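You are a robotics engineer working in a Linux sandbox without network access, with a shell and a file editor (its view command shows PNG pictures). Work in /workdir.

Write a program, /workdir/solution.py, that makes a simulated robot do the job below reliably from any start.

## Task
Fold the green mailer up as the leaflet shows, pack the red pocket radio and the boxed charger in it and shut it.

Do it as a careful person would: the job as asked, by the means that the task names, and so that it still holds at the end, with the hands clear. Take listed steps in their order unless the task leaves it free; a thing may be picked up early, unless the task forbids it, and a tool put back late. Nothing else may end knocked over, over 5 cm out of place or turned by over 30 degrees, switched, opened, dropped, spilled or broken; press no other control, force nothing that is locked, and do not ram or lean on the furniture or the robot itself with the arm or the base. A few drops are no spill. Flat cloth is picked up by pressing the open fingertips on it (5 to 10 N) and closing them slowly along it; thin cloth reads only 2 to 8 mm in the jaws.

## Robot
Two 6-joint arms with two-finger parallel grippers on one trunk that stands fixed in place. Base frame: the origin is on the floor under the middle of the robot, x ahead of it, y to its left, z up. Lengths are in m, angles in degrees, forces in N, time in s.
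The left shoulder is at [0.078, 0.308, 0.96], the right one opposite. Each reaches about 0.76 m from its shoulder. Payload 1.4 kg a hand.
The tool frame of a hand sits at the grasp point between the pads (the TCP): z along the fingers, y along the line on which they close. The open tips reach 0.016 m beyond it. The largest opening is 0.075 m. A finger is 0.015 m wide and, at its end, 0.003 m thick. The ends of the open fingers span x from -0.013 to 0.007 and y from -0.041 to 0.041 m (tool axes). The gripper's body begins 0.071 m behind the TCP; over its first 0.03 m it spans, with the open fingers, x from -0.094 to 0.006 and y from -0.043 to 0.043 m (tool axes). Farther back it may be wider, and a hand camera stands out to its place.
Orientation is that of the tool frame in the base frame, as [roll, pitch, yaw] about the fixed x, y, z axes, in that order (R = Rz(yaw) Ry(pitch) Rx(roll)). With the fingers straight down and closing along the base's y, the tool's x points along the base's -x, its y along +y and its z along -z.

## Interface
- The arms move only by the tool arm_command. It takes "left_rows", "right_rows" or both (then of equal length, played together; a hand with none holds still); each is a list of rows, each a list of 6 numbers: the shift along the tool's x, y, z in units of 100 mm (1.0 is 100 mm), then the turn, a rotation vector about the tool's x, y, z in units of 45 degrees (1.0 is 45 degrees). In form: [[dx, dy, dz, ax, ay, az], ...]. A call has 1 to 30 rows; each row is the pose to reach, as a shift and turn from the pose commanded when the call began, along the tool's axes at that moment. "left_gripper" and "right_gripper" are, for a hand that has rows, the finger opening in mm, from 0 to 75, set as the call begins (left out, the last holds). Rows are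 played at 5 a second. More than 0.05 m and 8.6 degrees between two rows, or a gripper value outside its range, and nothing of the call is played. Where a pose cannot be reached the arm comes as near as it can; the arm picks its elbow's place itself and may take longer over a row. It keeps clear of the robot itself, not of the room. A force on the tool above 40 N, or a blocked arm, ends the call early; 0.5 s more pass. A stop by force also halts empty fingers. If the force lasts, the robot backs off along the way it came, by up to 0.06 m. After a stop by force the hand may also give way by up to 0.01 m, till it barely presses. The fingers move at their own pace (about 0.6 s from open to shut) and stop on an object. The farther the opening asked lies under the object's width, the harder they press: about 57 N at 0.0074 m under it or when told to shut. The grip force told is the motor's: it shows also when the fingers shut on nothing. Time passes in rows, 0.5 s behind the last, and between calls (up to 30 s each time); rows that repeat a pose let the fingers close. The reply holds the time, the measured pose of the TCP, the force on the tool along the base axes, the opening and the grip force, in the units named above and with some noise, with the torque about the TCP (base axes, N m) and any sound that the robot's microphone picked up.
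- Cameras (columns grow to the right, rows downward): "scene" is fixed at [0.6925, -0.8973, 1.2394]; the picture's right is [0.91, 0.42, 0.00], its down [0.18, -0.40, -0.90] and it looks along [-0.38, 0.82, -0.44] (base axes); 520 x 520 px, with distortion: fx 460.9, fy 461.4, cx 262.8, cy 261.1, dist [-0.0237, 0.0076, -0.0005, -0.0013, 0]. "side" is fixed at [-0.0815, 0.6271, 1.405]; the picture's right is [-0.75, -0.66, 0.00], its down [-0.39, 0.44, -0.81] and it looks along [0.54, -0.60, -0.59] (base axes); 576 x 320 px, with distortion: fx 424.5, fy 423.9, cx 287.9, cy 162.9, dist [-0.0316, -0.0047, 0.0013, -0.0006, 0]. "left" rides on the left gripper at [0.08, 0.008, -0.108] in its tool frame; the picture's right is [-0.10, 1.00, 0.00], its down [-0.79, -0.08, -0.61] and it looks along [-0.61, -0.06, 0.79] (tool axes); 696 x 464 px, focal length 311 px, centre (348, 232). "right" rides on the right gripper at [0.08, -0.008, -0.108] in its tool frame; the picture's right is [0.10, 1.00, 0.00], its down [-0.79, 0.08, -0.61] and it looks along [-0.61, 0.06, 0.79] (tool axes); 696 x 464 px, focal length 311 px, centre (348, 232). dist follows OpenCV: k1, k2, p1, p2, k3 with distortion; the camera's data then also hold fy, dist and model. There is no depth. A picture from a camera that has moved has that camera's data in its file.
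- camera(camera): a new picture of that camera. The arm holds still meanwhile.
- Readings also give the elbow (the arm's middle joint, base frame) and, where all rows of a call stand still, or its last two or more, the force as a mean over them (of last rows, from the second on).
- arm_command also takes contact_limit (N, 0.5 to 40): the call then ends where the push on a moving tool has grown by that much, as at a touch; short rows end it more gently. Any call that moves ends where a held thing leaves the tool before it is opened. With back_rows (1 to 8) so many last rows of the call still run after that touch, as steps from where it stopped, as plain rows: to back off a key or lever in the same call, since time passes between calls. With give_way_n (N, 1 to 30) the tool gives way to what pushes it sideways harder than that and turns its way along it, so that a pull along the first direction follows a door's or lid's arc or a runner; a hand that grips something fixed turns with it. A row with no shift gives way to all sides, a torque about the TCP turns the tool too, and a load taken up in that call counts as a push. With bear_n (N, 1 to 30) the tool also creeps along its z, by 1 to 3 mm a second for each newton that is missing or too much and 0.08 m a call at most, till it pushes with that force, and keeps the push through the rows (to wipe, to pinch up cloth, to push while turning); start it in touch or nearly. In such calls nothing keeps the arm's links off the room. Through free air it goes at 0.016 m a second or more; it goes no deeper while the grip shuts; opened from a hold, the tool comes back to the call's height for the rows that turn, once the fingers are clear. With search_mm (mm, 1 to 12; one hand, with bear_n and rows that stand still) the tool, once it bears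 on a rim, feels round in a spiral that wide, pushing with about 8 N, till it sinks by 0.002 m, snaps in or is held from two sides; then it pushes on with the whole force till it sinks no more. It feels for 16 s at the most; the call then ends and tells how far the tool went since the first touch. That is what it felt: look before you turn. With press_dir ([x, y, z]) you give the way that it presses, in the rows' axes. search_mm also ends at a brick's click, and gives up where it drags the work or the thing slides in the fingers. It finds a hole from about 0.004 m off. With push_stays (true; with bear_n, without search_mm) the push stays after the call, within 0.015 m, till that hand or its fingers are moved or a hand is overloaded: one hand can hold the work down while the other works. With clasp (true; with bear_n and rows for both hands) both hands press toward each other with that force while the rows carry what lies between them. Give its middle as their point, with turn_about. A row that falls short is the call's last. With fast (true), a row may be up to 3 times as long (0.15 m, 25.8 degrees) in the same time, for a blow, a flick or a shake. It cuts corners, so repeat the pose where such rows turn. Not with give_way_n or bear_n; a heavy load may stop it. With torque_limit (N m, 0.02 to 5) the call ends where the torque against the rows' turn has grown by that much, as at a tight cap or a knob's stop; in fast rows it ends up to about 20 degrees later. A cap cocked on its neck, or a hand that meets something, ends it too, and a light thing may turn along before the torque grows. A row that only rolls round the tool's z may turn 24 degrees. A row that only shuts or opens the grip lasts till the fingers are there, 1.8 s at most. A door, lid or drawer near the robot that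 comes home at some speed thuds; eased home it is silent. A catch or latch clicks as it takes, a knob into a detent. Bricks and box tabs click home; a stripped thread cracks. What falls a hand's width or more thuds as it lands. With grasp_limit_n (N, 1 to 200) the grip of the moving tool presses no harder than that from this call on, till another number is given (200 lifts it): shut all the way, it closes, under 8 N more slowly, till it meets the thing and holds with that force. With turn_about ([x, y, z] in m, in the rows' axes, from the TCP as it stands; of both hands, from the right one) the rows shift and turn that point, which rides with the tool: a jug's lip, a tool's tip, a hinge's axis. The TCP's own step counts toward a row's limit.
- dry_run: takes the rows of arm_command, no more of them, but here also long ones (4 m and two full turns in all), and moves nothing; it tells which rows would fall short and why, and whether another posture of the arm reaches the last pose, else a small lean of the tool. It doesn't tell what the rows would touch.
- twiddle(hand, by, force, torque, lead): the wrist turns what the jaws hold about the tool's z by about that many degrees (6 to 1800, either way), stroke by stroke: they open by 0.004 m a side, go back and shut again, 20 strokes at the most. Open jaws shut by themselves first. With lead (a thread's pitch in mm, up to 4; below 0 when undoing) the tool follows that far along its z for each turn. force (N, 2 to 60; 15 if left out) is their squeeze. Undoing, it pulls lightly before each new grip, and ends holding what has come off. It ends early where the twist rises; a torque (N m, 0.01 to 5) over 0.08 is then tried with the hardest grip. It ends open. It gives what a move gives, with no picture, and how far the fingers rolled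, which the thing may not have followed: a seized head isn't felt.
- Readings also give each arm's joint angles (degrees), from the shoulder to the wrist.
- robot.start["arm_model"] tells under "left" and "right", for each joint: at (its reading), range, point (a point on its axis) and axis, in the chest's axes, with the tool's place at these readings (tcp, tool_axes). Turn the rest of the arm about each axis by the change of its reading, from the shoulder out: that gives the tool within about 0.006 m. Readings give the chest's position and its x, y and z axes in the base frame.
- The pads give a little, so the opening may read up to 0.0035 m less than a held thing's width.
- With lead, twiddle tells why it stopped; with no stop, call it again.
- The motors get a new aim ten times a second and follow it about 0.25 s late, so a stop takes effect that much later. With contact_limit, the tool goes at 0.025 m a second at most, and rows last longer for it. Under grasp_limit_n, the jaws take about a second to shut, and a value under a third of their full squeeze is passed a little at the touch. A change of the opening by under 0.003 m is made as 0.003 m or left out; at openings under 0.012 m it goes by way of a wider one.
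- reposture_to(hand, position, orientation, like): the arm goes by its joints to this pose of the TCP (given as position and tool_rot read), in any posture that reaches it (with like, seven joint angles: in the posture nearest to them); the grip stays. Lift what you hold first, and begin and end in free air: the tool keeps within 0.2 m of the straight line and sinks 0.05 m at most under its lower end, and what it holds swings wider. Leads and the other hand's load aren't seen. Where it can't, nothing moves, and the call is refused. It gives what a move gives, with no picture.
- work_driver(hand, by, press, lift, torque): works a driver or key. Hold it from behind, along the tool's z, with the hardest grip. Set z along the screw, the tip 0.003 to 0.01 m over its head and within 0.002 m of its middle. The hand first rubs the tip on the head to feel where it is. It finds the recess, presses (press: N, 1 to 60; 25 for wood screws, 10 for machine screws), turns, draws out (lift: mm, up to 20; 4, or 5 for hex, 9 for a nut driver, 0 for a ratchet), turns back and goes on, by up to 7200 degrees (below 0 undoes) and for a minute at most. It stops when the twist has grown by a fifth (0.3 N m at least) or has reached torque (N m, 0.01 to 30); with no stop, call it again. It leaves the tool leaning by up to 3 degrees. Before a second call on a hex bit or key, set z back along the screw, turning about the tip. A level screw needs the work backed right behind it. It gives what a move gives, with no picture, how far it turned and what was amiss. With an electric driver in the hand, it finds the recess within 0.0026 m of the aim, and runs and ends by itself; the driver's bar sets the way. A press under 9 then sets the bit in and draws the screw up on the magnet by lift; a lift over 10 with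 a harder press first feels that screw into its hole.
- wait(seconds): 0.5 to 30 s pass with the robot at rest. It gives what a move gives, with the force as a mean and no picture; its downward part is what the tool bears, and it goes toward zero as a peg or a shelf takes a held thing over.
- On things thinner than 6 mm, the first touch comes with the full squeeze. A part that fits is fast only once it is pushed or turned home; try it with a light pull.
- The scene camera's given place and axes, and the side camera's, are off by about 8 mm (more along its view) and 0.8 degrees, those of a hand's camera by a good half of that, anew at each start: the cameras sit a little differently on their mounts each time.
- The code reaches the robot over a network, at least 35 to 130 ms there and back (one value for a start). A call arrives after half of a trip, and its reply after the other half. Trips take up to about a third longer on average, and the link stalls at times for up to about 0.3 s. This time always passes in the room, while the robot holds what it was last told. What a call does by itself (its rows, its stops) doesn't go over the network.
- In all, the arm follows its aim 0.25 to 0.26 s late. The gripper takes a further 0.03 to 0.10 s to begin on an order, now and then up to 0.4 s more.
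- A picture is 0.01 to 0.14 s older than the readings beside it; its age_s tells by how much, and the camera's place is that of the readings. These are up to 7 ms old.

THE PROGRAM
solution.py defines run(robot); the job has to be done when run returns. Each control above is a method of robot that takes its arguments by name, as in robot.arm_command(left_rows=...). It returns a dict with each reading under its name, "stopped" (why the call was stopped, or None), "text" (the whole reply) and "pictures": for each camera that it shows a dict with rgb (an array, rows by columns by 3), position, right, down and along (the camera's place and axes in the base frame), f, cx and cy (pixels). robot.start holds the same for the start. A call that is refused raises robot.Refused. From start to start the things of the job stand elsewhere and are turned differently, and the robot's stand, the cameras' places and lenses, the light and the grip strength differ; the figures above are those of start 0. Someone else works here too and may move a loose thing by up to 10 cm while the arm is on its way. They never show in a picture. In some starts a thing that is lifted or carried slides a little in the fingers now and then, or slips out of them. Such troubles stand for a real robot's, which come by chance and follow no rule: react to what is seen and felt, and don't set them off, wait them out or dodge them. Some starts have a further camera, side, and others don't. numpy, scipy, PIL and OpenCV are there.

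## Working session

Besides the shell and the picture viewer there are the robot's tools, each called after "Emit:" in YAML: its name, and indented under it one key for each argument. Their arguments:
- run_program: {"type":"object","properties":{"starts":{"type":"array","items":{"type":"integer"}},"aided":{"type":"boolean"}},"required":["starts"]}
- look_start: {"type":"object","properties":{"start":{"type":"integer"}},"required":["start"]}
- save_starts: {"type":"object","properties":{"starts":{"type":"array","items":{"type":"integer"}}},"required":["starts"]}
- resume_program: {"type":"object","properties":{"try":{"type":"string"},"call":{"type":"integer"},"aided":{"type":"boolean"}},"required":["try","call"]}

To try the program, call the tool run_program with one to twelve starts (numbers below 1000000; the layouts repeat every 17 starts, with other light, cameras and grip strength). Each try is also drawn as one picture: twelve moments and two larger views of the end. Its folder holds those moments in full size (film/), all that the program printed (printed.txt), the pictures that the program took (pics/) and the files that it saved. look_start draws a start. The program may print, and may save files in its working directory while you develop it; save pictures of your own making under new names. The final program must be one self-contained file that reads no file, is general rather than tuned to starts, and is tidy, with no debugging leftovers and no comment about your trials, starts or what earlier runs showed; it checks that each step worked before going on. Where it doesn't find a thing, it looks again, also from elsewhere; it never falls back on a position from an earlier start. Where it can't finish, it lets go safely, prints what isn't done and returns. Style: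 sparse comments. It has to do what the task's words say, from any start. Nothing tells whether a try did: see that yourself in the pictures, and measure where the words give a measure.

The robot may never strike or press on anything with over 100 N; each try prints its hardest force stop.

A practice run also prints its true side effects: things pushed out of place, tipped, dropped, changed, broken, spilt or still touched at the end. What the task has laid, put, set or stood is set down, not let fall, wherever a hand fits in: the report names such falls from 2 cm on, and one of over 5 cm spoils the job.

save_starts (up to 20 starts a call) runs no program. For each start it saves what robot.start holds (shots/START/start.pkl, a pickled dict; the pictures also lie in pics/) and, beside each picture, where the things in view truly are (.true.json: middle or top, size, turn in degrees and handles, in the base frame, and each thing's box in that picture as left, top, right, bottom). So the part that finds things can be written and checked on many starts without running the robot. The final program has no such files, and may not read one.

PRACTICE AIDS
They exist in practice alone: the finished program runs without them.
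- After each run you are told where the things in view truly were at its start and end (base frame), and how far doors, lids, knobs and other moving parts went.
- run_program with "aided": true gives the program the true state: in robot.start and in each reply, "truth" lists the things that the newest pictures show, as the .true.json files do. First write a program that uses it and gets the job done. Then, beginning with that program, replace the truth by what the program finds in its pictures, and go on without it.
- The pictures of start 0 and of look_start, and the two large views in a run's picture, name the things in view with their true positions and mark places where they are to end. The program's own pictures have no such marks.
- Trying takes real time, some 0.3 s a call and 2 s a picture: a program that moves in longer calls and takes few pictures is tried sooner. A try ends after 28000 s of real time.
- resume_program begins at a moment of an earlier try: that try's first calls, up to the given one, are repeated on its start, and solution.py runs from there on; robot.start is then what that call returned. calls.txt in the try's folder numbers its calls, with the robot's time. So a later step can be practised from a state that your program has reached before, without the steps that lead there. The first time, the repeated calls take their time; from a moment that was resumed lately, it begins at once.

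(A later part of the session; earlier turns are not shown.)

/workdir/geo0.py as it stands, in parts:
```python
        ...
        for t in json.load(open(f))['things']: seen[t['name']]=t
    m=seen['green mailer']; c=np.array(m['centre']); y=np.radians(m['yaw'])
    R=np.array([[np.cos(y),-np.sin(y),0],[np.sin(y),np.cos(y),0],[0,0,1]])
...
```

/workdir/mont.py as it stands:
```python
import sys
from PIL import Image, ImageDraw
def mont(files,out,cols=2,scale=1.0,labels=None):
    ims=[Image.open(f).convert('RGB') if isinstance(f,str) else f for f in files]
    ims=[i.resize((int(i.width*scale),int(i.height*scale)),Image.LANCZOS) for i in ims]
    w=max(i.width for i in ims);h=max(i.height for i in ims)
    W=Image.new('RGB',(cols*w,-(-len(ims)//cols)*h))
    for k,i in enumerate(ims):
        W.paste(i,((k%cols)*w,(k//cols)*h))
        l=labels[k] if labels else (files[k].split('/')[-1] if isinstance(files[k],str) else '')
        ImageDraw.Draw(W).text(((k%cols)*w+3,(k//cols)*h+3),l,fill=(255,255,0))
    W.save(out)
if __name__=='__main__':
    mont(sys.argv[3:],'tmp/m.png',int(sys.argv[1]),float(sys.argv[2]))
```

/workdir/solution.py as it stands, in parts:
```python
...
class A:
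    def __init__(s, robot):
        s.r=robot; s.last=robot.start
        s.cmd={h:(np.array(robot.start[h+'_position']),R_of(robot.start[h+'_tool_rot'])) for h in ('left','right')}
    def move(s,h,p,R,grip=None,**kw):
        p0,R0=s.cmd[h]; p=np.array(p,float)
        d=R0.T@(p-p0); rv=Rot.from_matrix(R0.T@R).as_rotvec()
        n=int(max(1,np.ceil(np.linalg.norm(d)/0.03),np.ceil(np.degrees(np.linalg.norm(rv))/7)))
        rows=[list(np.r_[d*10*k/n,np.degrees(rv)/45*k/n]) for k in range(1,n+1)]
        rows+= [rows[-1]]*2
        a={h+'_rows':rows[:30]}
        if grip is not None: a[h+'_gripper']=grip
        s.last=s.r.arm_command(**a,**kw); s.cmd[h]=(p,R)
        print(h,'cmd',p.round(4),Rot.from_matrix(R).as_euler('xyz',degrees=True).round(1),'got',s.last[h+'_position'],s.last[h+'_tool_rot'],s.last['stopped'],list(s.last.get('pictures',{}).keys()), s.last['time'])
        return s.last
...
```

```bash
mkdir -p /workdir/src; cd /workdir; cat > src/kin.py <<'EOF'
import numpy as np
from scipy.spatial.transform import Rotation as Rot

HANDS = ('left', 'right')
SIDE = {'left': 1.0, 'right': -1.0}
UP = np.array([0.0, 0.0, 1.0])
JOINT_RANGE = np.array([[-148, 173], [-88, 118], [2, 175], [-88, 88], [2, 178], [-118, 118]], float)


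def vec(*a):
    return np.array(a, float)


def unit(v):
    return np.asarray(v, float) / np.linalg.norm(v)


def turn(axis, deg):
    return Rot.from_rotvec(unit(axis) * np.radians(deg)).as_matrix()


def pose(R=None, p=None):
    T = np.eye(4)
    if R is not None:
        T[:3, :3] = R
    if p is not None:
        T[:3, 3] = p
    return T


def inv(T):
    return pose(T[:3, :3].T, -T[:3, :3].T @ T[:3, 3])


def apply(T, pts):
    return np.asarray(pts, float) @ T[:3, :3].T + T[:3, 3]


def about(point, axis, deg):
    R = turn(axis, deg)
    return pose(R, np.asarray(point, float) - R @ point)


def wrap(deg):
    return (deg + 180.0) % 360.0 - 180.0


def yaw_of(T):
    return np.degrees(np.arctan2(T[1, 0], T[0, 0]))


def rotvec(R):
    return Rot.from_matrix(R[:3, :3]).as_rotvec()


def blend(A, B, s):
    R = A[:3, :3] @ Rot.from_rotvec(s * rotvec(A[:3, :3].T @ B[:3, :3])).as_matrix()
    return pose(R, A[:3, 3] + s * (B[:3, 3] - A[:3, 3]))


def gap(A, B):
    return np.linalg.norm(A[:3, 3] - B[:3, 3]), np.degrees(np.linalg.norm(rotvec(A[:3, :3].T @ B[:3, :3])))


def joint_lines(hand):
    s = SIDE[hand]
    y, z = 0.3 * s, 0.96
    return [(vec(0.06, y, z), vec(0, 0, -s)), (vec(0.08, y, z), vec(0, 1, 0)),
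            (vec(0.08, y, z + 0.264), vec(0, 1, 0)), (vec(0.325, y, z + 0.324), vec(0, 1, 0)),
            (vec(0.399, y, z + 0.324), vec(0, 0, s)), (vec(0.399, y, z + 0.324), vec(-s, 0, 0))]


HOME = vec(0, 0, 90, 0, 90, 0)
TOOL_HOME = np.array([[0.0, 0, 1], [0, 1, 0], [-1, 0, 0]])


def forward(hand, q):
    """Tool pose and the joints' lines for six joint angles."""
    T, lines = np.eye(4), []
    for (p, a), d in zip(joint_lines(hand), np.asarray(q) - HOME):
        lines.append((apply(T, p), T[:3, :3] @ a))
        T = T @ about(p, a, d)
    return T @ pose(TOOL_HOME, vec(0.5653, 0.3 * SIDE[hand], 1.24)), lines


def inverse(hand, T):
    """Joint angles for a tool pose (elbow up), or None where it is too far."""
    s = SIDE[hand]
    w = apply(T, vec(-0.044, 0, -0.1663)) - vec(0.06, 0.3 * s, 0.96)
    heading = np.arctan2(w[1], w[0])
    c, n = np.cos(heading), np.sin(heading)
    R = np.array([[c, n, 0], [-n, c, 0], [0, 0, 1]]) @ T[:3, :3]
    swing = np.arcsin(np.clip(R[1, 2], -1, 1))
    pitch = np.arctan2(-R[2, 2], R[0, 2])
    r = np.hypot(w[0], w[1]) - 0.02 - 0.074 * np.cos(pitch)
    h = w[2] + 0.074 * np.sin(pitch)
    a, b, d = 0.264, np.hypot(0.245, 0.06), np.hypot(r, h)
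    if not abs(a - b) + 0.01 < d < a + b:
        return None
    q2 = np.arctan2(r, h) - np.arccos((a * a + d * d - b * b) / (2 * a * d))
    q3 = np.pi - np.arccos((a * a + b * b - d * d) / (2 * a * b)) + np.arctan2(0.06, 0.245)
    q4 = pitch - q2 - q3 + np.pi / 2
    y5 = vec(-np.sin(swing) * np.cos(pitch), np.cos(swing), np.sin(swing) * np.sin(pitch))
    roll = np.arctan2(-R[:, 0] @ y5 * -1, R[:, 1] @ y5)
    return np.degrees([-s * heading, q2, q3, q4, np.pi / 2 + s * swing, -s * roll])


def margin(hand, T):
    """Degrees left to the nearest joint limit; below zero where the pose can't be reached."""
    q = inverse(hand, T)
    if q is None:
        return -50.0
    stretch = q[2] - 26.0
    return min(np.min(q - JOINT_RANGE[:, 0]), np.min(JOINT_RANGE[:, 1] - q), stretch)
EOF
python3 -c "
exec(open('src/kin.py').read())
np.set_printoptions(suppress=True,precision=3)
rng=np.random.default_rng(0)
for h in HANDS:
  for i in range(3):
    q=HOME+rng.uniform(-40,40,6)
    T,_=forward(h,q); print(q,inverse(h,T)-q)
T,_=forward('left',[-5.6, 1.8, 104.0, 49.3, 87.7, -5.0]);print(T[:3,3],Rot.from_matrix(T[:3,:3]).as_euler('xyz',degrees=True))
T,_=forward('right',[-43.6, 3.9, 102.0, 73.7, 90.6, -43.4]);print(T[:3,3],Rot.from_matrix(T[:3,:3]).as_euler('xyz',degrees=True))
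"
```

```text
[ 10.957 -18.417  53.278 -38.678 115.062  33.02 ] [-0.  0. -0.  0.  0.  0.]
[  8.531  18.36   93.49   34.806 115.268 -39.781] [-0. -0.  0.  0.  0.  0.]
[ 28.592 -37.313 108.372 -25.948 119.054   3.317] [-0.  0.  0.  0. -0.  0.]
[-16.023  -6.185  52.266 -30.057 103.65   11.775] [-0. -0.  0. -0.  0.  0.]
[  9.231  -9.306 129.777  38.467 104.843  12.037] [ 0.  0.  0. -0.  0.  0.]
[ 15.076  -8.886  60.808  17.719  92.028 -15.181] [ 0.  0. -0.  0.  0. -0.]
[0.4   0.331 0.978] [ 179.973   24.999 -179.914]
[ 0.226 -0.502  0.974] [-179.289   -0.122  179.797]
```

```bash
cd /workdir; cat > src/dev.py <<'EOF'

import json, pickle
np.set_printoptions(suppress=True, precision=4, linewidth=200)
def aim(z, x=(-1, 0, 0)):
    z = unit(z); x = np.asarray(x, float); x = unit(x - (x @ z) * z)
    return np.c_[x, np.cross(z, x), z]
def aimy(z, y):
    z = unit(z); y = np.asarray(y, float); y = unit(y - (y @ z) * z)
    return np.c_[np.cross(y, z), y, z]
def lean(az, deg):
    a, t = np.radians([az, deg])
    return vec(np.cos(a) * np.sin(t), np.sin(a) * np.sin(t), -np.cos(t))
class Dev:
    def __init__(s, robot):
        s.r = robot; s.last = robot.start; s.truth = {}
        s.cmd = {h: s.read(h) for h in HANDS}; s.note(robot.start); s.log = []; s.n = 0
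    def note(s, r):
        for t in r.get('truth') or []: s.truth[t['name'].replace('green mailer ', '')] = t
    def read(s, h):
        return pose(Rot.from_euler('xyz', s.last[h + '_tool_rot'], degrees=True).as_matrix(), s.last[h + '_position'])
    def M(s):
        t = s.truth['green mailer']; c = t['centre']
        return pose(turn(UP, t['yaw']), [c[0], c[1], 0.74])
    def go(s, left=None, right=None, lg=None, rg=None, step=0.03, ang=7, hold=1, quiet=False, **kw):
        paths = {h: ([p] if isinstance(p, np.ndarray) else list(p)) for h, p in (('left', left), ('right', right)) if p is not None}
        for h, g in (('left', lg), ('right', rg)):
            if g is not None and h not in paths: paths[h] = [s.cmd[h]]
        n = max(len(p) for p in paths.values())
        for h in paths: paths[h] = [s.cmd[h]] + paths[h] + [paths[h][-1]] * (n - len(paths[h]))
        seq = {h: [] for h in paths}
        for i in range(n):
            k = int(max(1, *[np.ceil(max(gap(p[i], p[i + 1])[0] / step, gap(p[i], p[i + 1])[1] / ang) - 1e-6) for p in paths.values()]))
            for h, p in paths.items(): seq[h] += [blend(p[i], p[i + 1], (j + 1) / k) for j in range(k)]
        for h in seq:
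            seq[h] += [seq[h][-1]] * hold
            m = min(margin(h, T) for T in seq[h])
            if m < 0: print('!! unreachable', h, round(m, 1), inverse(h, seq[h][-1]))
        total = len(next(iter(seq.values())))
        for i in range(0, total, 30):
            a = {}
            for h in seq:
                B = inv(s.cmd[h])
                a[h + '_rows'] = [np.r_[(B @ T)[:3, 3] * 10, np.degrees(rotvec(B @ T)) / 45].tolist() for T in seq[h][i:i + 30]]
            if lg is not None: a['left_gripper'] = lg
            if rg is not None: a['right_gripper'] = rg
            s.last = s.r.arm_command(**a, **kw); s.n += 1
            for h in seq: s.cmd[h] = seq[h][i:i + 30][-1]
            if s.last['stopped']:
                for h in seq: s.cmd[h] = s.read(h)
                break
        if not quiet:
            for h in seq:
                T = s.read(h)
                print(f"#{s.n} t{s.last['time']} {h[0]} at", (T[:3, 3] * 1000).round(1), 'err', ((T[:3, 3] - seq[h][-1][:3, 3]) * 1000).round(1), round(gap(T, seq[h][-1])[1], 1), 'F', s.last.get(h + '_mean force', s.last[h + '_force']), 'w', s.last[h + '_grip_width'], s.last['stopped'] or '', s.last.get('sound', ''))
        return s.last
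    def pic(s, cam, tag=''):
        r = s.r.camera(camera=cam); s.note(r); s.n += 1
        p = r['pictures'][cam]
        s.log.append(dict(cam=cam, tag=tag, pic=p, read={k: v for k, v in s.last.items() if k not in ('pictures', 'text')}, truth=r.get('truth'), M=s.M() if 'green mailer' in s.truth else None))
        pickle.dump(s.log, open('log.pkl', 'wb'))
        s.show(r, tag)
        return p
    def show(s, r, tag=''):
        if not r.get('truth'): return
        o = []
        for t in r['truth']:
            n = t['name']
            if n == 'green mailer': o.append(f"M{t['centre']} y{t['yaw']} t{t['tilt']}")
            elif 'moves' in t and abs(t['now']) > 0.4: o.append(''.join(w[0] for w in n.split()[2:]) + f"={t['now']}")
        print('   ', tag, ' '.join(o))
EOF
cat > build.sh <<'EOF'
#!/bin/bash
cd /workdir; cat "$@" > solution.py; python3 -m py_compile solution.py
EOF
chmod +x build.sh
cat > src/e1.py <<'EOF'
def run(robot):
    d = Dev(robot); M = d.M()
    P = lambda x, y, z: apply(M, vec(x, y, z) / 1000)
    yaw = yaw_of(M)
    d.go(left=pose(aim(lean(0,0)), (0.28,0.35,0.95)), lg=0, rg=0, right=pose(aim(lean(0,0)), (0.30,-0.35,0.95)))
    for h in HANDS:
        s = SIDE[h]
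        for p, az, t, rot in [((0.36,0.1,0.93),0,0,-40), ((0.36,0.05,0.88),0,0,-70),((0.33,0.02,0.86),0,0,0),((0.36,0.0,0.84),-60,25,-60)]:
            T = pose(aim(lean(az*s,t), turn(UP,rot*s)@vec(-1,0,0)), (p[0],p[1]*s,p[2]))
            d.go(**{h: T}, hold=2); d.pic(h)
        d.go(**{h: pose(aim(lean(0,0)), (0.30,0.35*s,0.93))})
    # hold with left
    Rl = aim(lean(-60,25), turn(UP,-60)@vec(-1,0,0))
    d.go(left=pose(Rl,P(-20,0,60)))
    r = d.go(left=pose(Rl,P(-20,0,0)), contact_limit=5, step=0.005); print(r['text'])
    T = d.read('left')
    for dz in (0.002,0.004,0.008):
        d.go(left=pose(Rl,T[:3,3]-dz*UP), hold=3)
    d.pic('scene'); d.pic('left')
    Rr = aim(lean(yaw+180,30), turn(UP,yaw+180)@vec(-1,0,0))
    d.go(right=pose(Rr,P(245,25,60)))
    r = d.go(right=pose(Rr,P(245,25,0)), contact_limit=4, step=0.005); print(r['text'])
    d.pic('right')
    z = (d.read('right')[2,3]-0.74)*1000
    for x in (235,228,224,220,216,212,208):
        d.go(right=pose(Rr,P(x,25,z)), hold=3)
    d.pic('right'); d.pic('scene')
    for dz in (3,6,10,20):
        d.go(right=pose(Rr,P(208,25,z+dz)), hold=3); d.pic('right')
    d.pic('scene')
EOF
./build.sh src/kin.py src/dev.py src/e1.py
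```

```text
(no output)
```

Emit:
run_program:
  starts: [3]
  aided: true

```text
start 3: the program ran to its end; ended at 63 s after 47 calls; force stops 0; side effects: order box is still touched; picture: runs/003_start3/film.png
truly, at the start (base frame, m): green mailer middle [0.428, 0.02, 0.741], turned -82.0 degrees; red pocket radio middle [0.429, -0.362, 0.749], turned 87.0 degrees; green mailer inside top [0.432, 0.02, 0.743], turned -82.0 degrees; boxed charger middle [0.352, 0.433, 0.748], turned -139.0 degrees; green mailer right front ear middle [0.365, -0.103, 0.741], turned to -0.0 degrees (shut 90.0, open 0.0); green mailer front wall middle [0.348, 0.008, 0.741], turned to 0.0 degrees (shut 90.0, open 0.0); green mailer right outer wall middle [0.445, -0.102, 0.741], turned to -0.0 degrees (shut 90.0, open 0.0); green mailer right wall top middle [0.449, -0.134, 0.741], turned to -0.0 degrees (shut 90.0, open 0.0); green mailer right inner wall middle [0.454, -0.165, 0.741], turned to -0.0 degrees (shut 90.0, open 0.0); green mailer left front ear middle [0.333, 0.12, 0.741], turned to -0.0 degrees (shut 90.0, open 0.0); green mailer left inner wall middle [0.401, 0.204, 0.741], turned to -0.0 degrees (shut 90.0, open 0.0); green mailer left wall top middle [0.406, 0.173, 0.741], turned to -0.0 degrees (shut 90.0, open 0.0); green mailer left outer wall middle [0.41, 0.141, 0.741], turned to -0.0 degrees (shut 90.0, open 0.0); green mailer right back ear middle [0.522, -0.08, 0.741], turned to 0.0 degrees (shut 90.0, open 0.0); green mailer back wall middle [0.507, 0.031, 0.741], turned to -0.0 degrees (shut 90.0, open 0.0); green mailer left back ear middle [0.49, 0.142, 0.741], turned to 0.0 degrees (shut 90.0, open 0.0)
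truly, at the end (base frame, m): green mailer middle [0.428, 0.021, 0.741], turned -82.0 degrees; red pocket radio middle [0.429, -0.362, 0.749], turned 87.0 degrees; green mailer inside top [0.432, 0.022, 0.743], turned -82.0 degrees; boxed charger middle [0.352, 0.433, 0.748], turned -139.0 degrees; green mailer right inner wall middle [0.454, -0.163, 0.742], turned to -0.0 degrees (shut 90.0, open 0.0); green mailer right wall top middle [0.449, -0.132, 0.742], turned to 0.0 degrees (shut 90.0, open 0.0); green mailer back wall middle [0.508, 0.032, 0.742], turned to 0.0 degrees (shut 90.0, open 0.0); green mailer front wall middle [0.348, 0.01, 0.742], turned to 0.0 degrees (shut 90.0, open 0.0); green mailer left outer wall middle [0.411, 0.142, 0.742], turned to 0.0 degrees (shut 90.0, open 0.0); green mailer right outer wall middle [0.445, -0.1, 0.742], turned to 0.0 degrees (shut 90.0, open 0.0); green mailer left back ear middle [0.49, 0.143, 0.742], turned to 0.0 degrees (shut 90.0, open 0.0); green mailer left front ear middle [0.334, 0.121, 0.742], turned to 0.0 degrees (shut 90.0, open 0.0); green mailer right back ear middle [0.522, -0.079, 0.742], turned to 0.0 degrees (shut 90.0, open 0.0); green mailer left wall top middle [0.406, 0.174, 0.742], turned to -0.0 degrees (shut 90.0, open 0.0); green mailer right front ear middle [0.365, -0.101, 0.742], turned to 0.0 degrees (shut 90.0, open 0.0); green mailer left inner wall middle [0.402, 0.206, 0.742], turned to -0.0 degrees (shut 90.0, open 0.0)
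truly, parts that move: green mailer right front ear turns from 90 (shut) to 0 (open) degrees: -0 at the start, -0 to -0 on the way, 0 at the end; green mailer front wall turns from 90 (shut) to 0 (open) degrees: 0 at the start, 0 to 0 on the way, 0 at the end; green mailer right outer wall turns from 90 (shut) to 0 (open) degrees: -0 at the start, -0 to -0 on the way, 0 at the end; green mailer right wall top turns from 90 (shut) to 0 (open) degrees: -0 at the start, -0 to -0 on the way, 0 at the end; green mailer right inner wall turns from 90 (shut) to 0 (open) degrees: -0 at the start, -0 to -0 on the way, -0 at the end; green mailer left front ear turns from 90 (shut) to 0 (open) degrees: -0 at the start, -0 to -0 on the way, 0 at the end; green mailer left inner wall turns from 90 (shut) to 0 (open) degrees: -0 at the start, -0 to -0 on the way, -0 at the end; green mailer left wall top turns from 90 (shut) to 0 (open) degrees: -0 at the start, -0 to -0 on the way, -0 at the end
 0.0  
#28 t47.4 r at [ 488.  -218.5  755.4] err [ 1.1  0.6 15.4] 0.7 F [1.0, 0.0, 0.9] w 0.0 stopped in row 11 (right hand): the force on the tool changed by as much as was asked; the commanded pose now lies on the row's line, as far along as the tool got 
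time: 47.4
left_position: [0.4264, 0.0402, 0.7674]
left_tool_rot: [-180.0, 25.0, 120.0]
left_force: [-0.6, 0.5, 0.1]
left_moment: [0.02, 0.01, -0.04]
left_grip_width: 0.0
left_finger_force: 44.2
left_joint angles: [33.6, 41.1, 0.0, 100.3, 16.0, 79.2, -24.2]
left_elbow: [0.221, 0.193, 1.1591]
right_position: [0.488, -0.2185, 0.7554]
right_tool_rot: [-179.3, 29.8, -81.9]
right_force: [1.0, 0.0, 0.9]
right_moment: [-0.03, -0.01, 0.0]
right_grip_width: 0.0
right_finger_force: 44.3
right_joint angles: [4.9, 49.8, 0.0, 86.2, 45.0, 60.2, -93.3]
right_elbow: [0.2811, -0.2811, 1.13]
right joints allow a turn about the tool's z of: [220.0, -20.0]
chest position: [0.0, 0.0001, 0.9603]
chest axes: [[1.0, 0.0, 0.0], [0.0, 1.0, 0.0], [0.0, 0.0, 1.0]]
stopped in row 11 (right hand): the force on the tool changed by as much as was asked; the commanded pose now lies on the row's line, as far along as the tool got
     M[0.428, 0.019, 0.742] y-82.0 t0
#30 t48.8 r at [ 484.7 -211.7  756.4] err [-0.8 -2.5  1. ] 0.4 F [-2.08, -0.17, 0.08] w 0.0  
#31 t50.2 r at [ 484.  -204.8  755.4] err [-0.5 -2.5  0. ] 0.4 F [2.16, -0.43, 0.3] w 0.0  
#32 t51.5 r at [ 484.1 -203.3  755.5] err [ 0.2 -5.   0.1] 0.4 F [0.96, -1.47, 0.44] w 0.0  
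#33 t52.9 r at [ 482.8 -196.5  755.5] err [-0.6 -2.1  0.1] 0.5 F [-0.24, -0.34, -0.05] w 0.0  
#34 t54.3 r at [ 482.7 -193.4  755.5] err [-0.1 -3.   0.1] 0.6 F [0.34, -0.69, -0.02] w 0.0  
#35 t55.6 r at [ 482.9 -192.7  755.5] err [ 0.6 -6.2  0.1] 0.7 F [2.24, -1.3, 0.51] w 0.0  
#36 t57.0 r at [ 482.7 -191.3  756. ] err [ 1.  -8.8  0.6] 1.0 F [2.03, -2.4, 0.22] w 0.0  
     M[0.428, 0.021, 0.742] y-82.0 t0
     M[0.428, 0.021, 0.742] y-82.0 t0
#39 t58.7 r at [ 482.4 -190.   756.5] err [ 0.7 -7.5 -1.9] 1.1 F [1.97, -2.17, -0.31] w 0.0  
     M[0.428, 0.021, 0.742] y-82.0 t0
#41 t60.2 r at [ 480.7 -185.1  759.5] err [-1.  -2.6 -1.9] 0.9 F [0.75, -0.41, -0.85] w 0.0  
     M[0.428, 0.021, 0.741] y-82.0 t0
#43 t61.6 r at [ 479.8 -185.7  762.3] err [-1.9 -3.2 -3.1] 1.1 F [-0.12, -0.08, -1.18] w 0.0  
     M[0.428, 0.021, 0.741] y-82.0 t0
#45 t63.1 r at [ 479.2 -186.1  772.6] err [-2.5 -3.6 -2.8] 1.1 F [0.67, 0.36, -1.18] w 0.0  
     M[0.428, 0.021, 0.741] y-82.0 t0
     M[0.428, 0.021, 0.741] y-82.0 t0
```

```bash
cd /workdir; grep -E '^(#|!!|  )' runs/003_start3/printed.txt | cut -c1-170 | head -32; ls runs/003_start3/pics | grep png | tr '\n' ' '; P=runs/003_start3/pics; python3 mont.py 4 0.7 $(ls $P/*left.png $P/*right.png | sed -n '3,14p')
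```

```text
#1 t2.4 l at [281.8 351.7 951.8] err [1.8 1.7 1.8] 0.2 F [-0.6, -0.5, -0.4] w 0.0  
#1 t2.4 r at [ 299.6 -349.5  949.7] err [-0.4  0.5 -0.3] 0.2 F [-0.6, -0.2, -0.8] w 0.0  
#2 t5.2 l at [361.9  97.7 929.7] err [ 1.9 -2.3 -0.3] 0.6 F [-3.26, 2.06, -1.19] w 0.0  
     M[0.428, 0.02, 0.741] y-82.0 t0
#4 t7.2 l at [361.   50.5 879.5] err [ 1.   0.5 -0.5] 0.4 F [-0.65, 0.6, -0.24] w 0.0  
     M[0.428, 0.02, 0.741] y-82.0 t0
#6 t10.2 l at [330.3  19.7 858.6] err [ 0.3 -0.3 -1.4] 0.5 F [0.84, -1.04, -0.24] w 0.0  
     M[0.428, 0.02, 0.741] y-82.0 t0
#8 t13.3 l at [359.3  -0.9 839.2] err [-0.7 -0.9 -0.8] 0.2 F [1.72, -1.76, -0.33] w 0.0  
     M[0.428, 0.02, 0.741] y-82.0 t0
#10 t16.7 l at [300.5 350.4 929.8] err [ 0.5  0.4 -0.2] 0.3 F [-0.7, -0.1, -0.1] w 0.0  
#11 t19.5 r at [ 358.8 -100.8  928.8] err [-1.2 -0.8 -1.2] 0.1 F [-2.79, -1.86, -0.78] w 0.0  
     M[0.428, 0.02, 0.741] y-82.0 t0
#13 t21.5 r at [359.5 -50.6 882.1] err [-0.5 -0.6  2.1] 0.6 F [0.75, 0.51, 0.67] w 0.0  
     M[0.428, 0.02, 0.741] y-82.0 t0
#15 t24.5 r at [328.8 -20.5 858.9] err [-1.2 -0.5 -1.1] 0.2 F [0.14, 0.58, -0.13] w 0.0  
     M[0.428, 0.02, 0.741] y-82.0 t0
#17 t27.6 r at [359.    0.  838.2] err [-1.   0.  -1.8] 0.6 F [2.71, 2.0, -0.12] w 0.0  
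     M[0.428, 0.02, 0.741] y-82.0 t0
#19 t31.0 r at [ 299.6 -349.3  927.9] err [-0.4  0.7 -2.1] 0.1 F [0.1, -0.1, 0.7] w 0.0  
#20 t34.2 l at [427.3  41.6 801.9] err [2.1 1.8 1.9] 0.4 F [-0.1, 0.6, 0.8] w 0.0  
#21 t36.6 l at [426.5  40.1 768.1] err [ 1.3  0.3 28.1] 0.3 F [-0.6, -0.1, 0.0] w 0.0 stopped in row 9 (left hand): the force on the tool changed by as much as was asked;
#22 t38.0 l at [426.2  39.8 767.4] err [-0.3 -0.3  1.3] 0.1 F [-1.66, 0.98, 0.65] w 0.0  
#23 t39.3 l at [426.3  40.  767.2] err [-0.2 -0.1  3.1] 0.1 F [-0.02, 0.17, 1.62] w 0.0  
#24 t40.7 l at [426.2  39.9 766.7] err [-0.3 -0.2  6.6] 0.1 F [-1.4, 1.21, 3.66] w 0.0  
     M[0.428, 0.02, 0.741] y-82.0 t0
     M[0.428, 0.02, 0.741] y-82.0 t0
#27 t44.6 r at [ 487.5 -218.2  801. ] err [0.6 0.9 1. ] 0.5 F [-2.0, 0.2, -0.3] w 0.0  
#28 t47.4 r at [ 488.  -218.5  755.4] err [ 1.1  0.6 15.4] 0.7 F [1.0, 0.0, 0.9] w 0.0 stopped in row 11 (right hand): the force on the tool changed by as much as was ask
     M[0.428, 0.019, 0.742] y-82.0 t0
#30 t48.8 r at [ 484.7 -211.7  756.4] err [-0.8 -2.5  1. ] 0.4 F [-2.08, -0.17, 0.08] w 0.0  
#31 t50.2 r at [ 484.  -204.8  755.4] err [-0.5 -2.5  0. ] 0.4 F [2.16, -0.43, 0.3] w 0.0  
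000_left.png 000_right.png 000_scene.png 000_side.png 004_left.png 006_left.png 009_left.png 011_left.png 015_right.png 017_right.png 020_right.png 022_right.png 031_scene.png 032_left.png 036_right.png 045_right.png 046_scene.png 048_right.png 050_right.png 052_right.png 055_right.png 056_scene.png 
```

View /workdir/tmp/m.png

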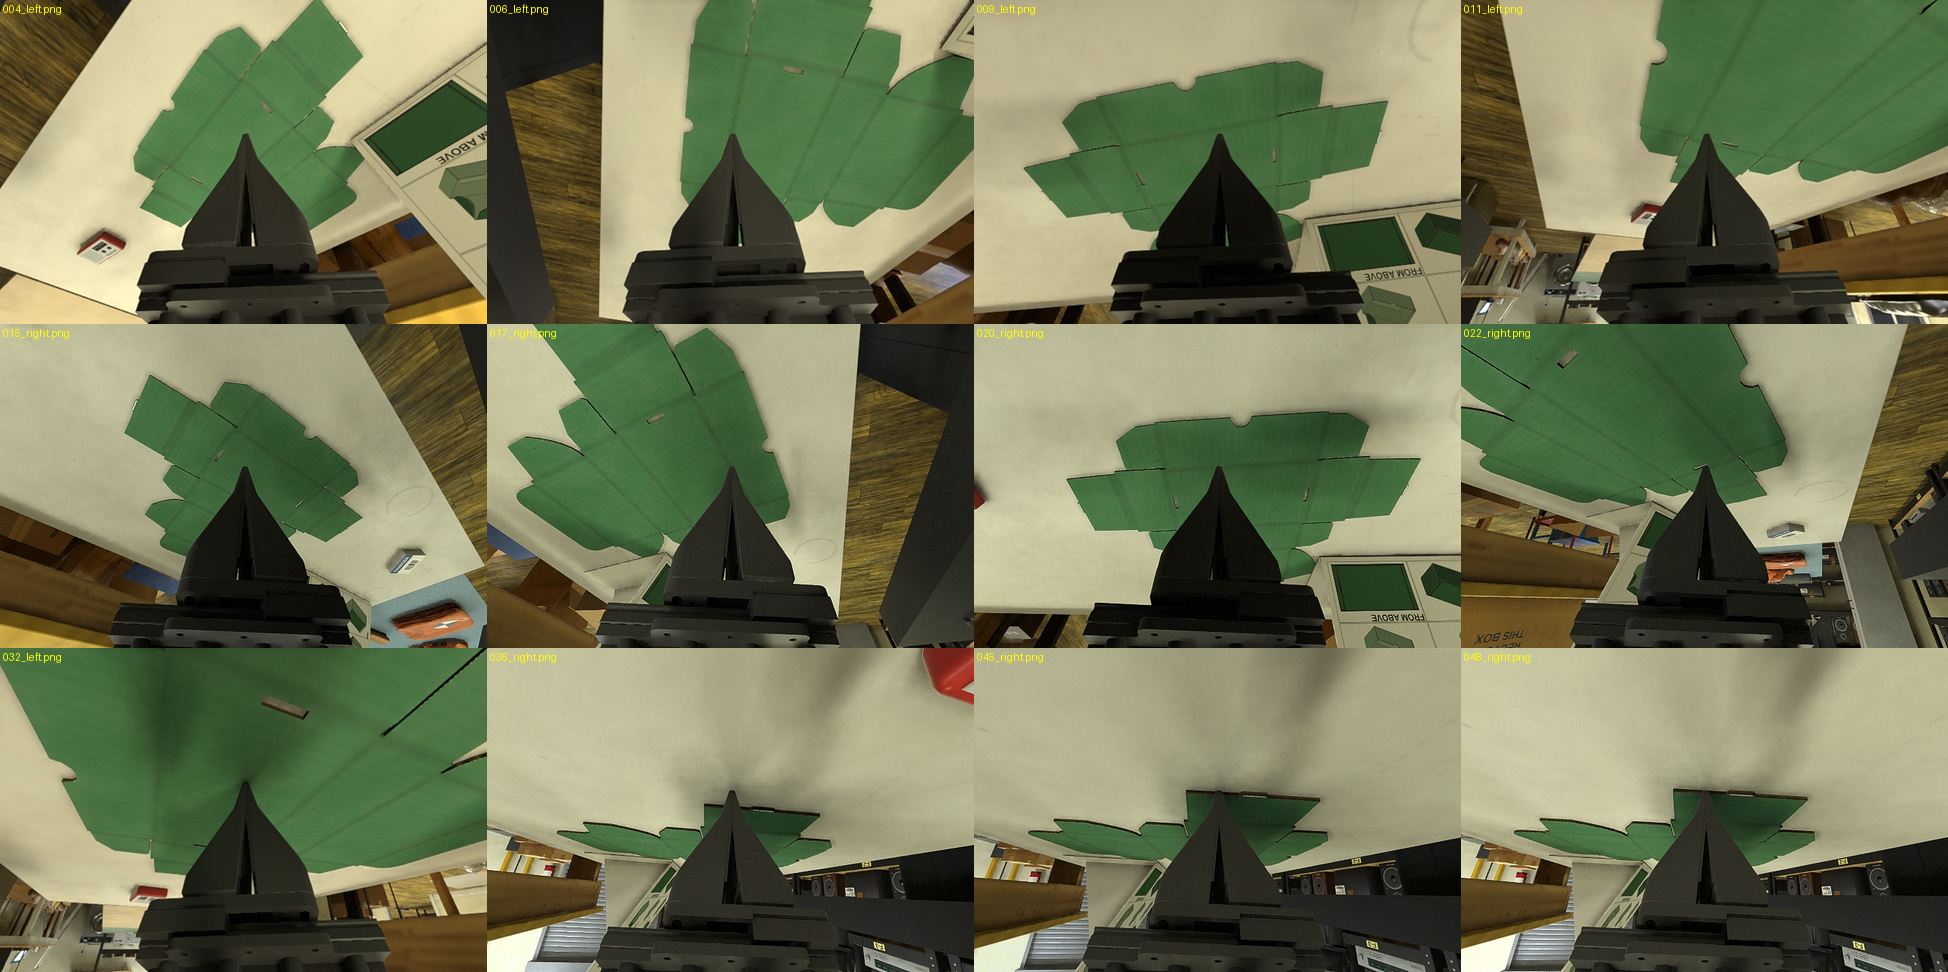

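```bash
cd /workdir; cat > src/model0.py <<'EOF'
import cv2
from scipy.optimize import least_squares
def cam_pose(p):
    R = np.c_[p['right'], p['down'], p['along']]
    u, _, vt = np.linalg.svd(R)
    return pose(u @ vt, p['position'])
def project(p, C, pts):
    q = apply(inv(C), pts); z = np.maximum(q[..., 2], 1e-4)
    x, y = q[..., 0] / z, q[..., 1] / z
    if 'dist' in p:
        k1, k2, p1, p2, k3 = p['dist']; r2 = np.minimum(x * x + y * y, 2.0); k = 1 + r2 * (k1 + r2 * (k2 + r2 * k3))
        x, y = x * k + 2 * p1 * x * y + p2 * (r2 + 2 * x * x), y * k + p1 * (r2 + 2 * y * y) + 2 * p2 * x * y
    return np.stack([p['f'] * x + p['cx'] - 0.5, p.get('fy', p['f']) * y + p['cy'] - 0.5], -1)
def rectify(p, C, M, x0=-230, x1=230, y0=-125, y1=275, k=3, z=2.7):
    X, Y = np.meshgrid(np.arange(x0, x1, 1 / k), np.arange(y1, y0, -1 / k))
    uv = project(p, C, apply(M, np.stack([X, Y, 0 * X + z], -1) / 1000)).astype(np.float32)
    return cv2.remap(np.asarray(p['rgb']), uv[..., 0], uv[..., 1], cv2.INTER_CUBIC)
EOF
cat > t1.py <<'EOF'
exec(open('src/kin.py').read());exec(open('src/model0.py').read())
import pickle
from mont import mont
from PIL import Image
L=pickle.load(open('runs/003_start3/log.pkl','rb'))
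# manual correspondences refine: use slots etc. later
ims=[Image.fromarray(rectify(L[i]['pic'],cam_pose(L[i]['pic']),L[i]['M'],k=2)) for i in (1,2,5,6)]
mont(ims,'tmp/m.png',2)
EOF
python3 t1.py
```

```text
(no output)
```

View /workdir/tmp/m.png

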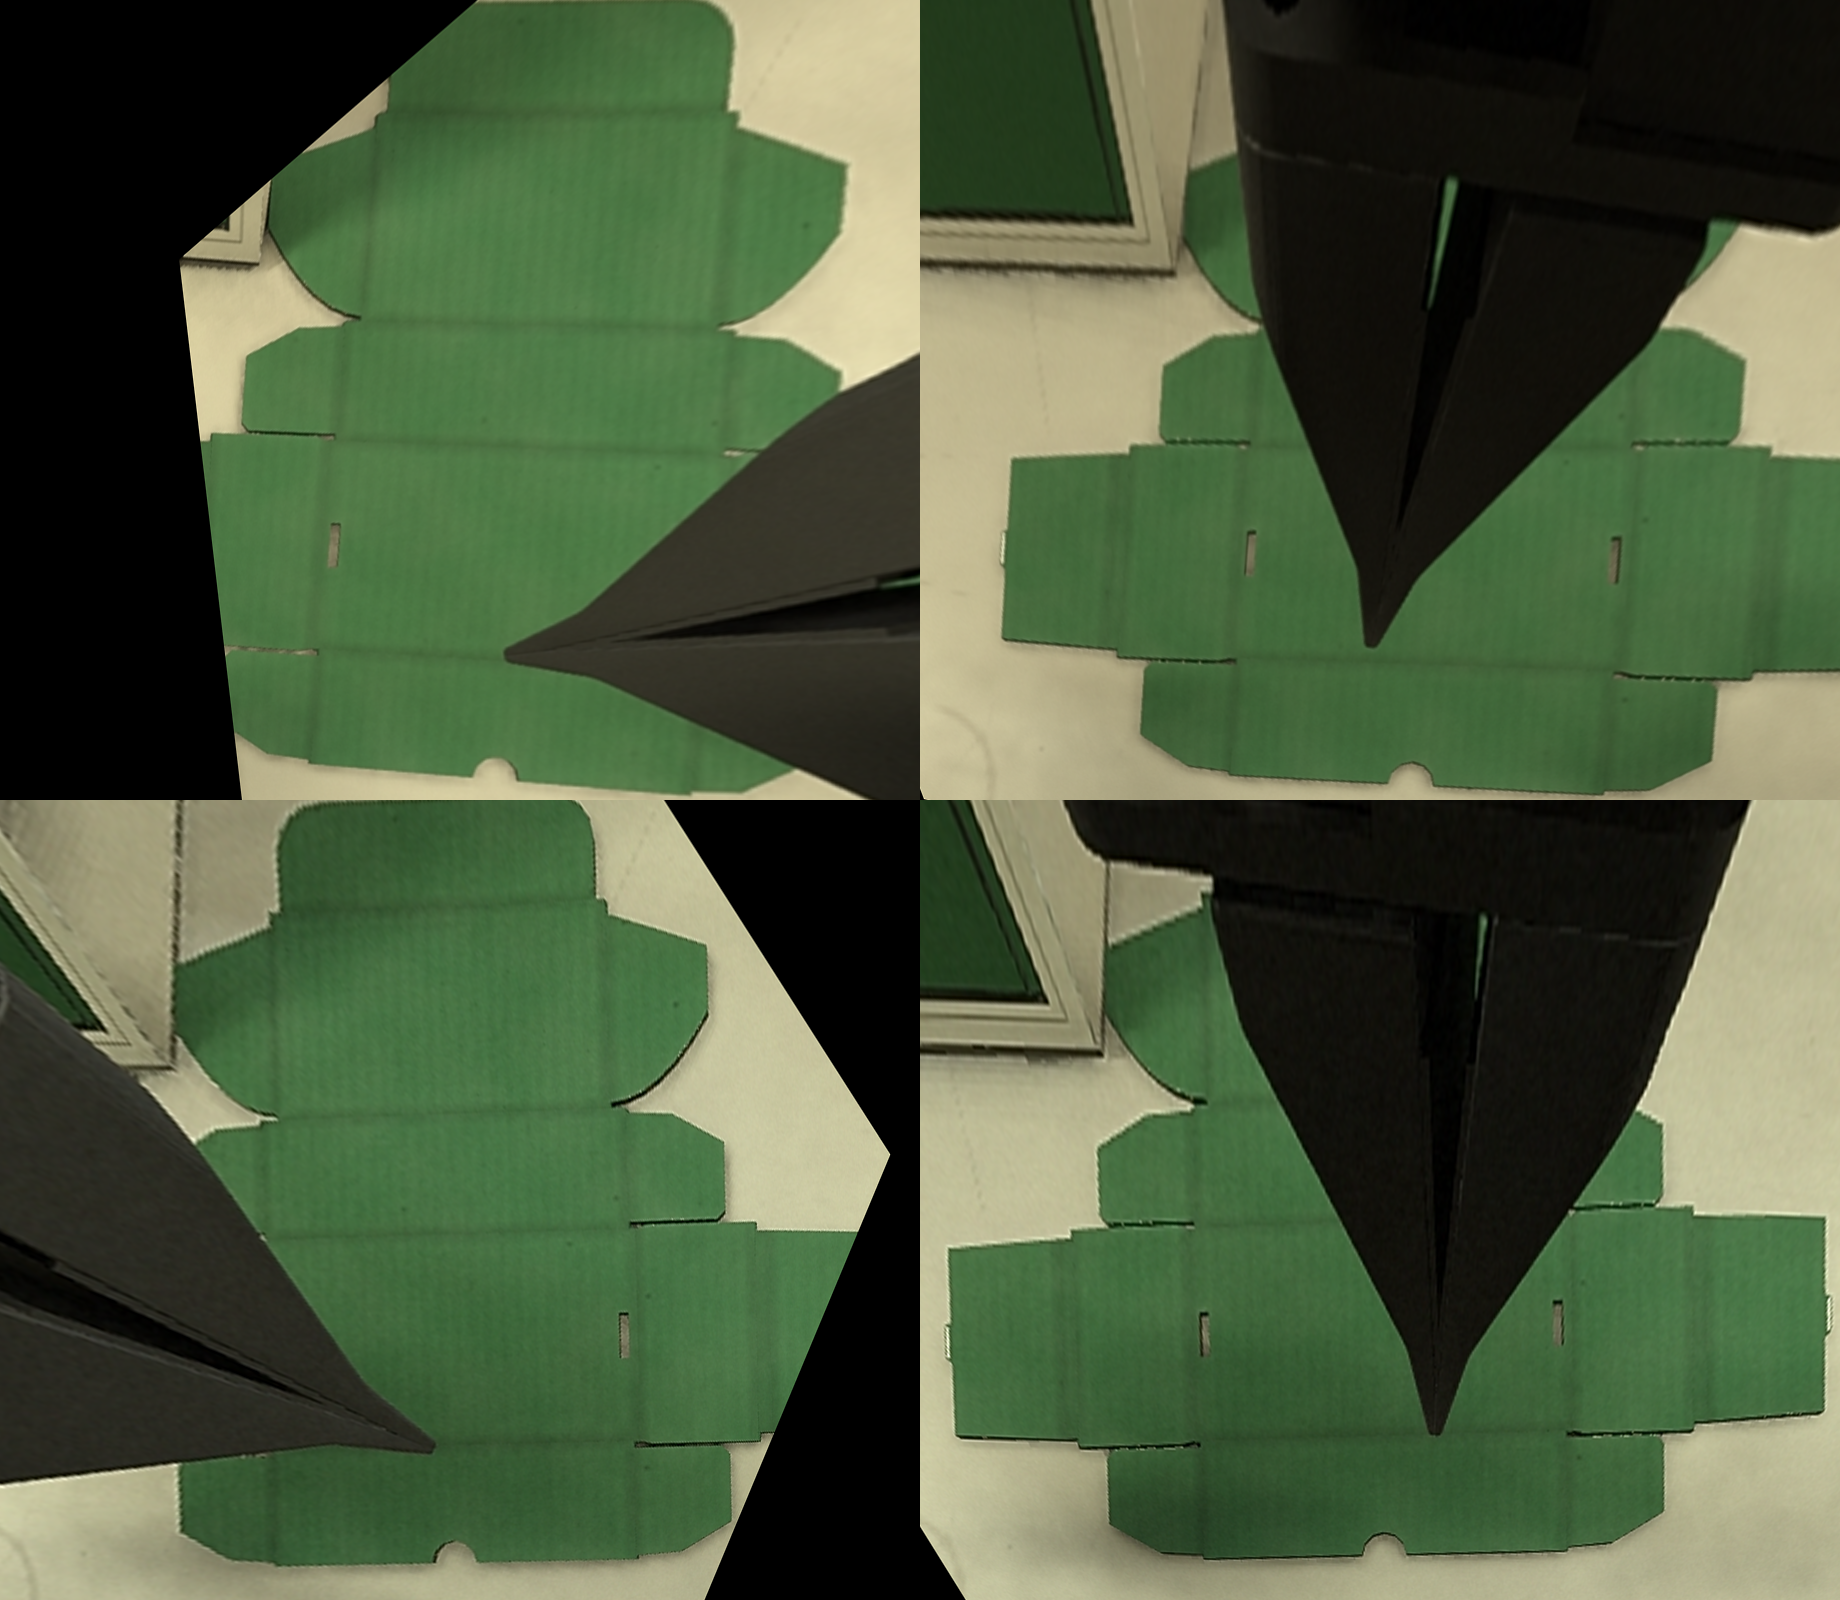

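```bash
cd /workdir; cat > t2.py <<'EOF'
exec(open('src/kin.py').read());exec(open('src/model0.py').read())
import pickle
from mont import mont
from PIL import Image
from scipy.ndimage import map_coordinates
np.set_printoptions(suppress=True,precision=1,linewidth=200)
half=[(10,-109.4),(90,-109.4),(90,-106),(112,-106),(135,-92),(135,-54),(135,-52.5),(154,-52.5),(154,-48),(214,-47),(214,47),(154,48),(154,52.5),(135,52.5),(135,92),(112,106),(90,106),(90,109),(82,110),(100,116),(118,133),(132,155),(132,185),(83,202),(83,209),(78,209),(78,245),(74,256),(63,260)]
poly=np.array(half+[(-x,y) for x,y in half[::-1]],float)
def samples(poly,step=4,end=3):
    P=[];N=[]
    for a,b in zip(poly[:-1],poly[1:]):
        L=np.linalg.norm(b-a)
        if L<2*end+1: continue
        t=(b-a)/L
        for s in np.linspace(end,L-end,max(2,int(L/step))): P.append(a+t*s);N.append([t[1],-t[0]])
    return np.array(P),np.array(N)
P,N=samples(poly)
P3=np.c_[P,np.full(len(P),2.7)]/1000;N3=np.c_[N,0*P[:,0]]/1000
def fit(p,C,M):
    rgb=np.asarray(p['rgb']).astype(np.float32); g=cv2.GaussianBlur(rgb[...,1]-rgb[...,0],(0,0),0.8); lum=rgb[...,0]
    for rad in (40,25,15,8,5,4,3):
        W=apply(M,P3);uv=project(p,C,W);n=project(p,C,apply(M,P3+N3))-uv
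        t=project(p,C,apply(M,P3+np.cross(UP,N3)))-uv;t/=np.linalg.norm(t,axis=1)[:,None]
        m=np.c_[t[:,1],-t[:,0]];m*=np.sign((m*n).sum(1))[:,None]
        s=np.arange(-rad-6,rad+6.1,0.5);xy=uv[:,None]+m[:,None]*s[None,:,None]
        G=map_coordinates(g,[xy[...,1],xy[...,0]],order=1,cval=np.nan);Lm=map_coordinates(lum,[xy[...,1],xy[...,0]],order=1,cval=np.nan)
        D=np.nan_to_num(G[:,10:-14]-G[:,14:-10])*(Lm[:,24:]>70);k=D.argmax(1);ok=(D.max(1)>12)&(k>0)&(k<D.shape[1]-1)
        i=np.arange(len(k));k=np.clip(k,1,D.shape[1]-2);a,b,c=D[i,k-1],D[i,k],D[i,k+1]
        off=s[12:-12][k]+0.25*(a-c)/np.minimum(a-2*b+c,-1e-3)
        tgt=uv+m*off[:,None]
        def res(x):
            return ((project(p,C@pose(Rot.from_rotvec(x[:3]).as_matrix(),x[3:]),W[ok])-tgt[ok])*m[ok]).sum(1)
        r=least_squares(res,np.zeros(6),loss='cauchy',f_scale=max(0.7,rad/6),x_scale=[1,1,1,.2,.2,.2]);x=r.x
        C=C@pose(Rot.from_rotvec(x[:3]).as_matrix(),x[3:])
    return C,ok.sum(),np.median(abs(r.fun))
if __name__=='__main__':
    L=pickle.load(open('runs/003_start3/log.pkl','rb'))
    acc=[]
    for i in range(8):
        p=L[i]['pic'];C0=cam_pose(p);C,n,e=fit(p,C0,L[i]['M'])
        h=L[i]['cam'];T=pose(Rot.from_euler('xyz',L[i]['read'][h+'_tool_rot'],degrees=True).as_matrix(),L[i]['read'][h+'_position'])
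        X=inv(T)@C0;T1=C@inv(X)
        print(h,n,round(e,2),'tcp err',(T1[:3,3]-T[:3,3])*1000,'rot world',np.degrees(rotvec(T1@inv(T))),'rot tool',np.degrees(rotvec(inv(T)@T1)),np.array(L[i]['read'][h+'_joint angles']))
        im=rectify(p,C,L[i]['M'],k=4,x0=-225,x1=225,y0=-120,y1=270).astype(np.float32)
        w=(cv2.erode((im[...,1]>45).astype(np.uint8),np.ones((25,25)))>0)|(im[...,1]-im[...,0]>20)
        w=cv2.morphologyEx((im[...,1]>55).astype(np.uint8),cv2.MORPH_CLOSE,np.ones((15,15)));w=cv2.erode(w,np.ones((21,21))).astype(np.float32)
        acc.append((im,w))
    print(X.round(4).tolist())
    S=sum(a*w[...,None] for a,w in acc);Wt=sum(w for a,w in acc)
    S=S+S[:,::-1];Wt=Wt+Wt[:,::-1]
    im=(S/np.maximum(Wt,1e-3)[...,None]).astype(np.uint8)[:,900:].copy()
    for x in range(0,225,10): cv2.line(im,(x*4,0),(x*4,1560),(255,0,0) if x%50==0 else (255,255,255),1) if x%50==0 else None
    for y in range(-100,270,50): cv2.line(im,(0,(270-y)*4),(900,(270-y)*4),(255,0,0),1)
    for x,y in half: cv2.circle(im,(int(x*4),int((270-y)*4)),2,(0,0,255),-1)
    Image.fromarray(im).save('tmp/m.png')
EOF
python3 t2.py
```

```text
left 274 0.27 tcp err [ 3.2  6.5 -2.8] rot world [3.1 2.  4.2] rot tool [-1.1  3.5 -4.2] [34.4 30.5  0.  77.1 72.  89.9 -5.2]
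left 203 0.37 tcp err [ 1.4 11.4 -3.5] rot world [3.4 1.6 4. ] rot tool [ 0.3  3.7 -4.1] [ 42.5  38.    0.   76.8  65.3  89.8 -27.2]
left 268 0.35 tcp err [ 8.  10.  -4.8] rot world [3.6 1.4 4. ] rot tool [-3.6  1.4 -4. ] [41.7 37.6  0.  82.4 60.5 89.8 41.6]
left 161 0.24 tcp err [  1.1   9.6 -11.6] rot world [2.6 3.1 4.2] rot tool [-0.5  3.8 -4.3] [ 44.   27.6   0.  103.9  24.5  83.4 -14.5]
right 285 0.29 tcp err [-3.  -1.3 -2.9] rot world [ 0.9  1.  -1.2] rot tool [-1.3  0.1  1.2] [34.4 29.8  0.  78.4 71.7 90.  -5.6]
right 241 0.36 tcp err [-1.5 -6.7 -5.4] rot world [ 1.2  0.9 -0.9] rot tool [-1.2 -0.8  0.9] [ 42.7  36.9   0.   77.9  64.6  90.  -27.1]
right 266 0.37 tcp err [-4.2 -0.4 -3.1] rot world [ 0.9  1.4 -0.9] rot tool [-0.9  1.4  0.9] [41.7 37.   0.  83.4 59.9 89.9 41.6]
right 215 0.29 tcp err [-2.3 -5.1 -5.1] rot world [ 0.7  1.2 -0. ] rot tool [-1.2 -0.   0.6] [ 44.1  27.7   0.  104.1  24.4  83.7 -14.2]
[[0.0959, -0.7873, -0.6091, 0.0802], [0.9954, 0.0754, 0.0593, -0.0073], [-0.0008, -0.6119, 0.7909, -0.1075], [0.0, 0.0, 0.0, 1.0]]
```

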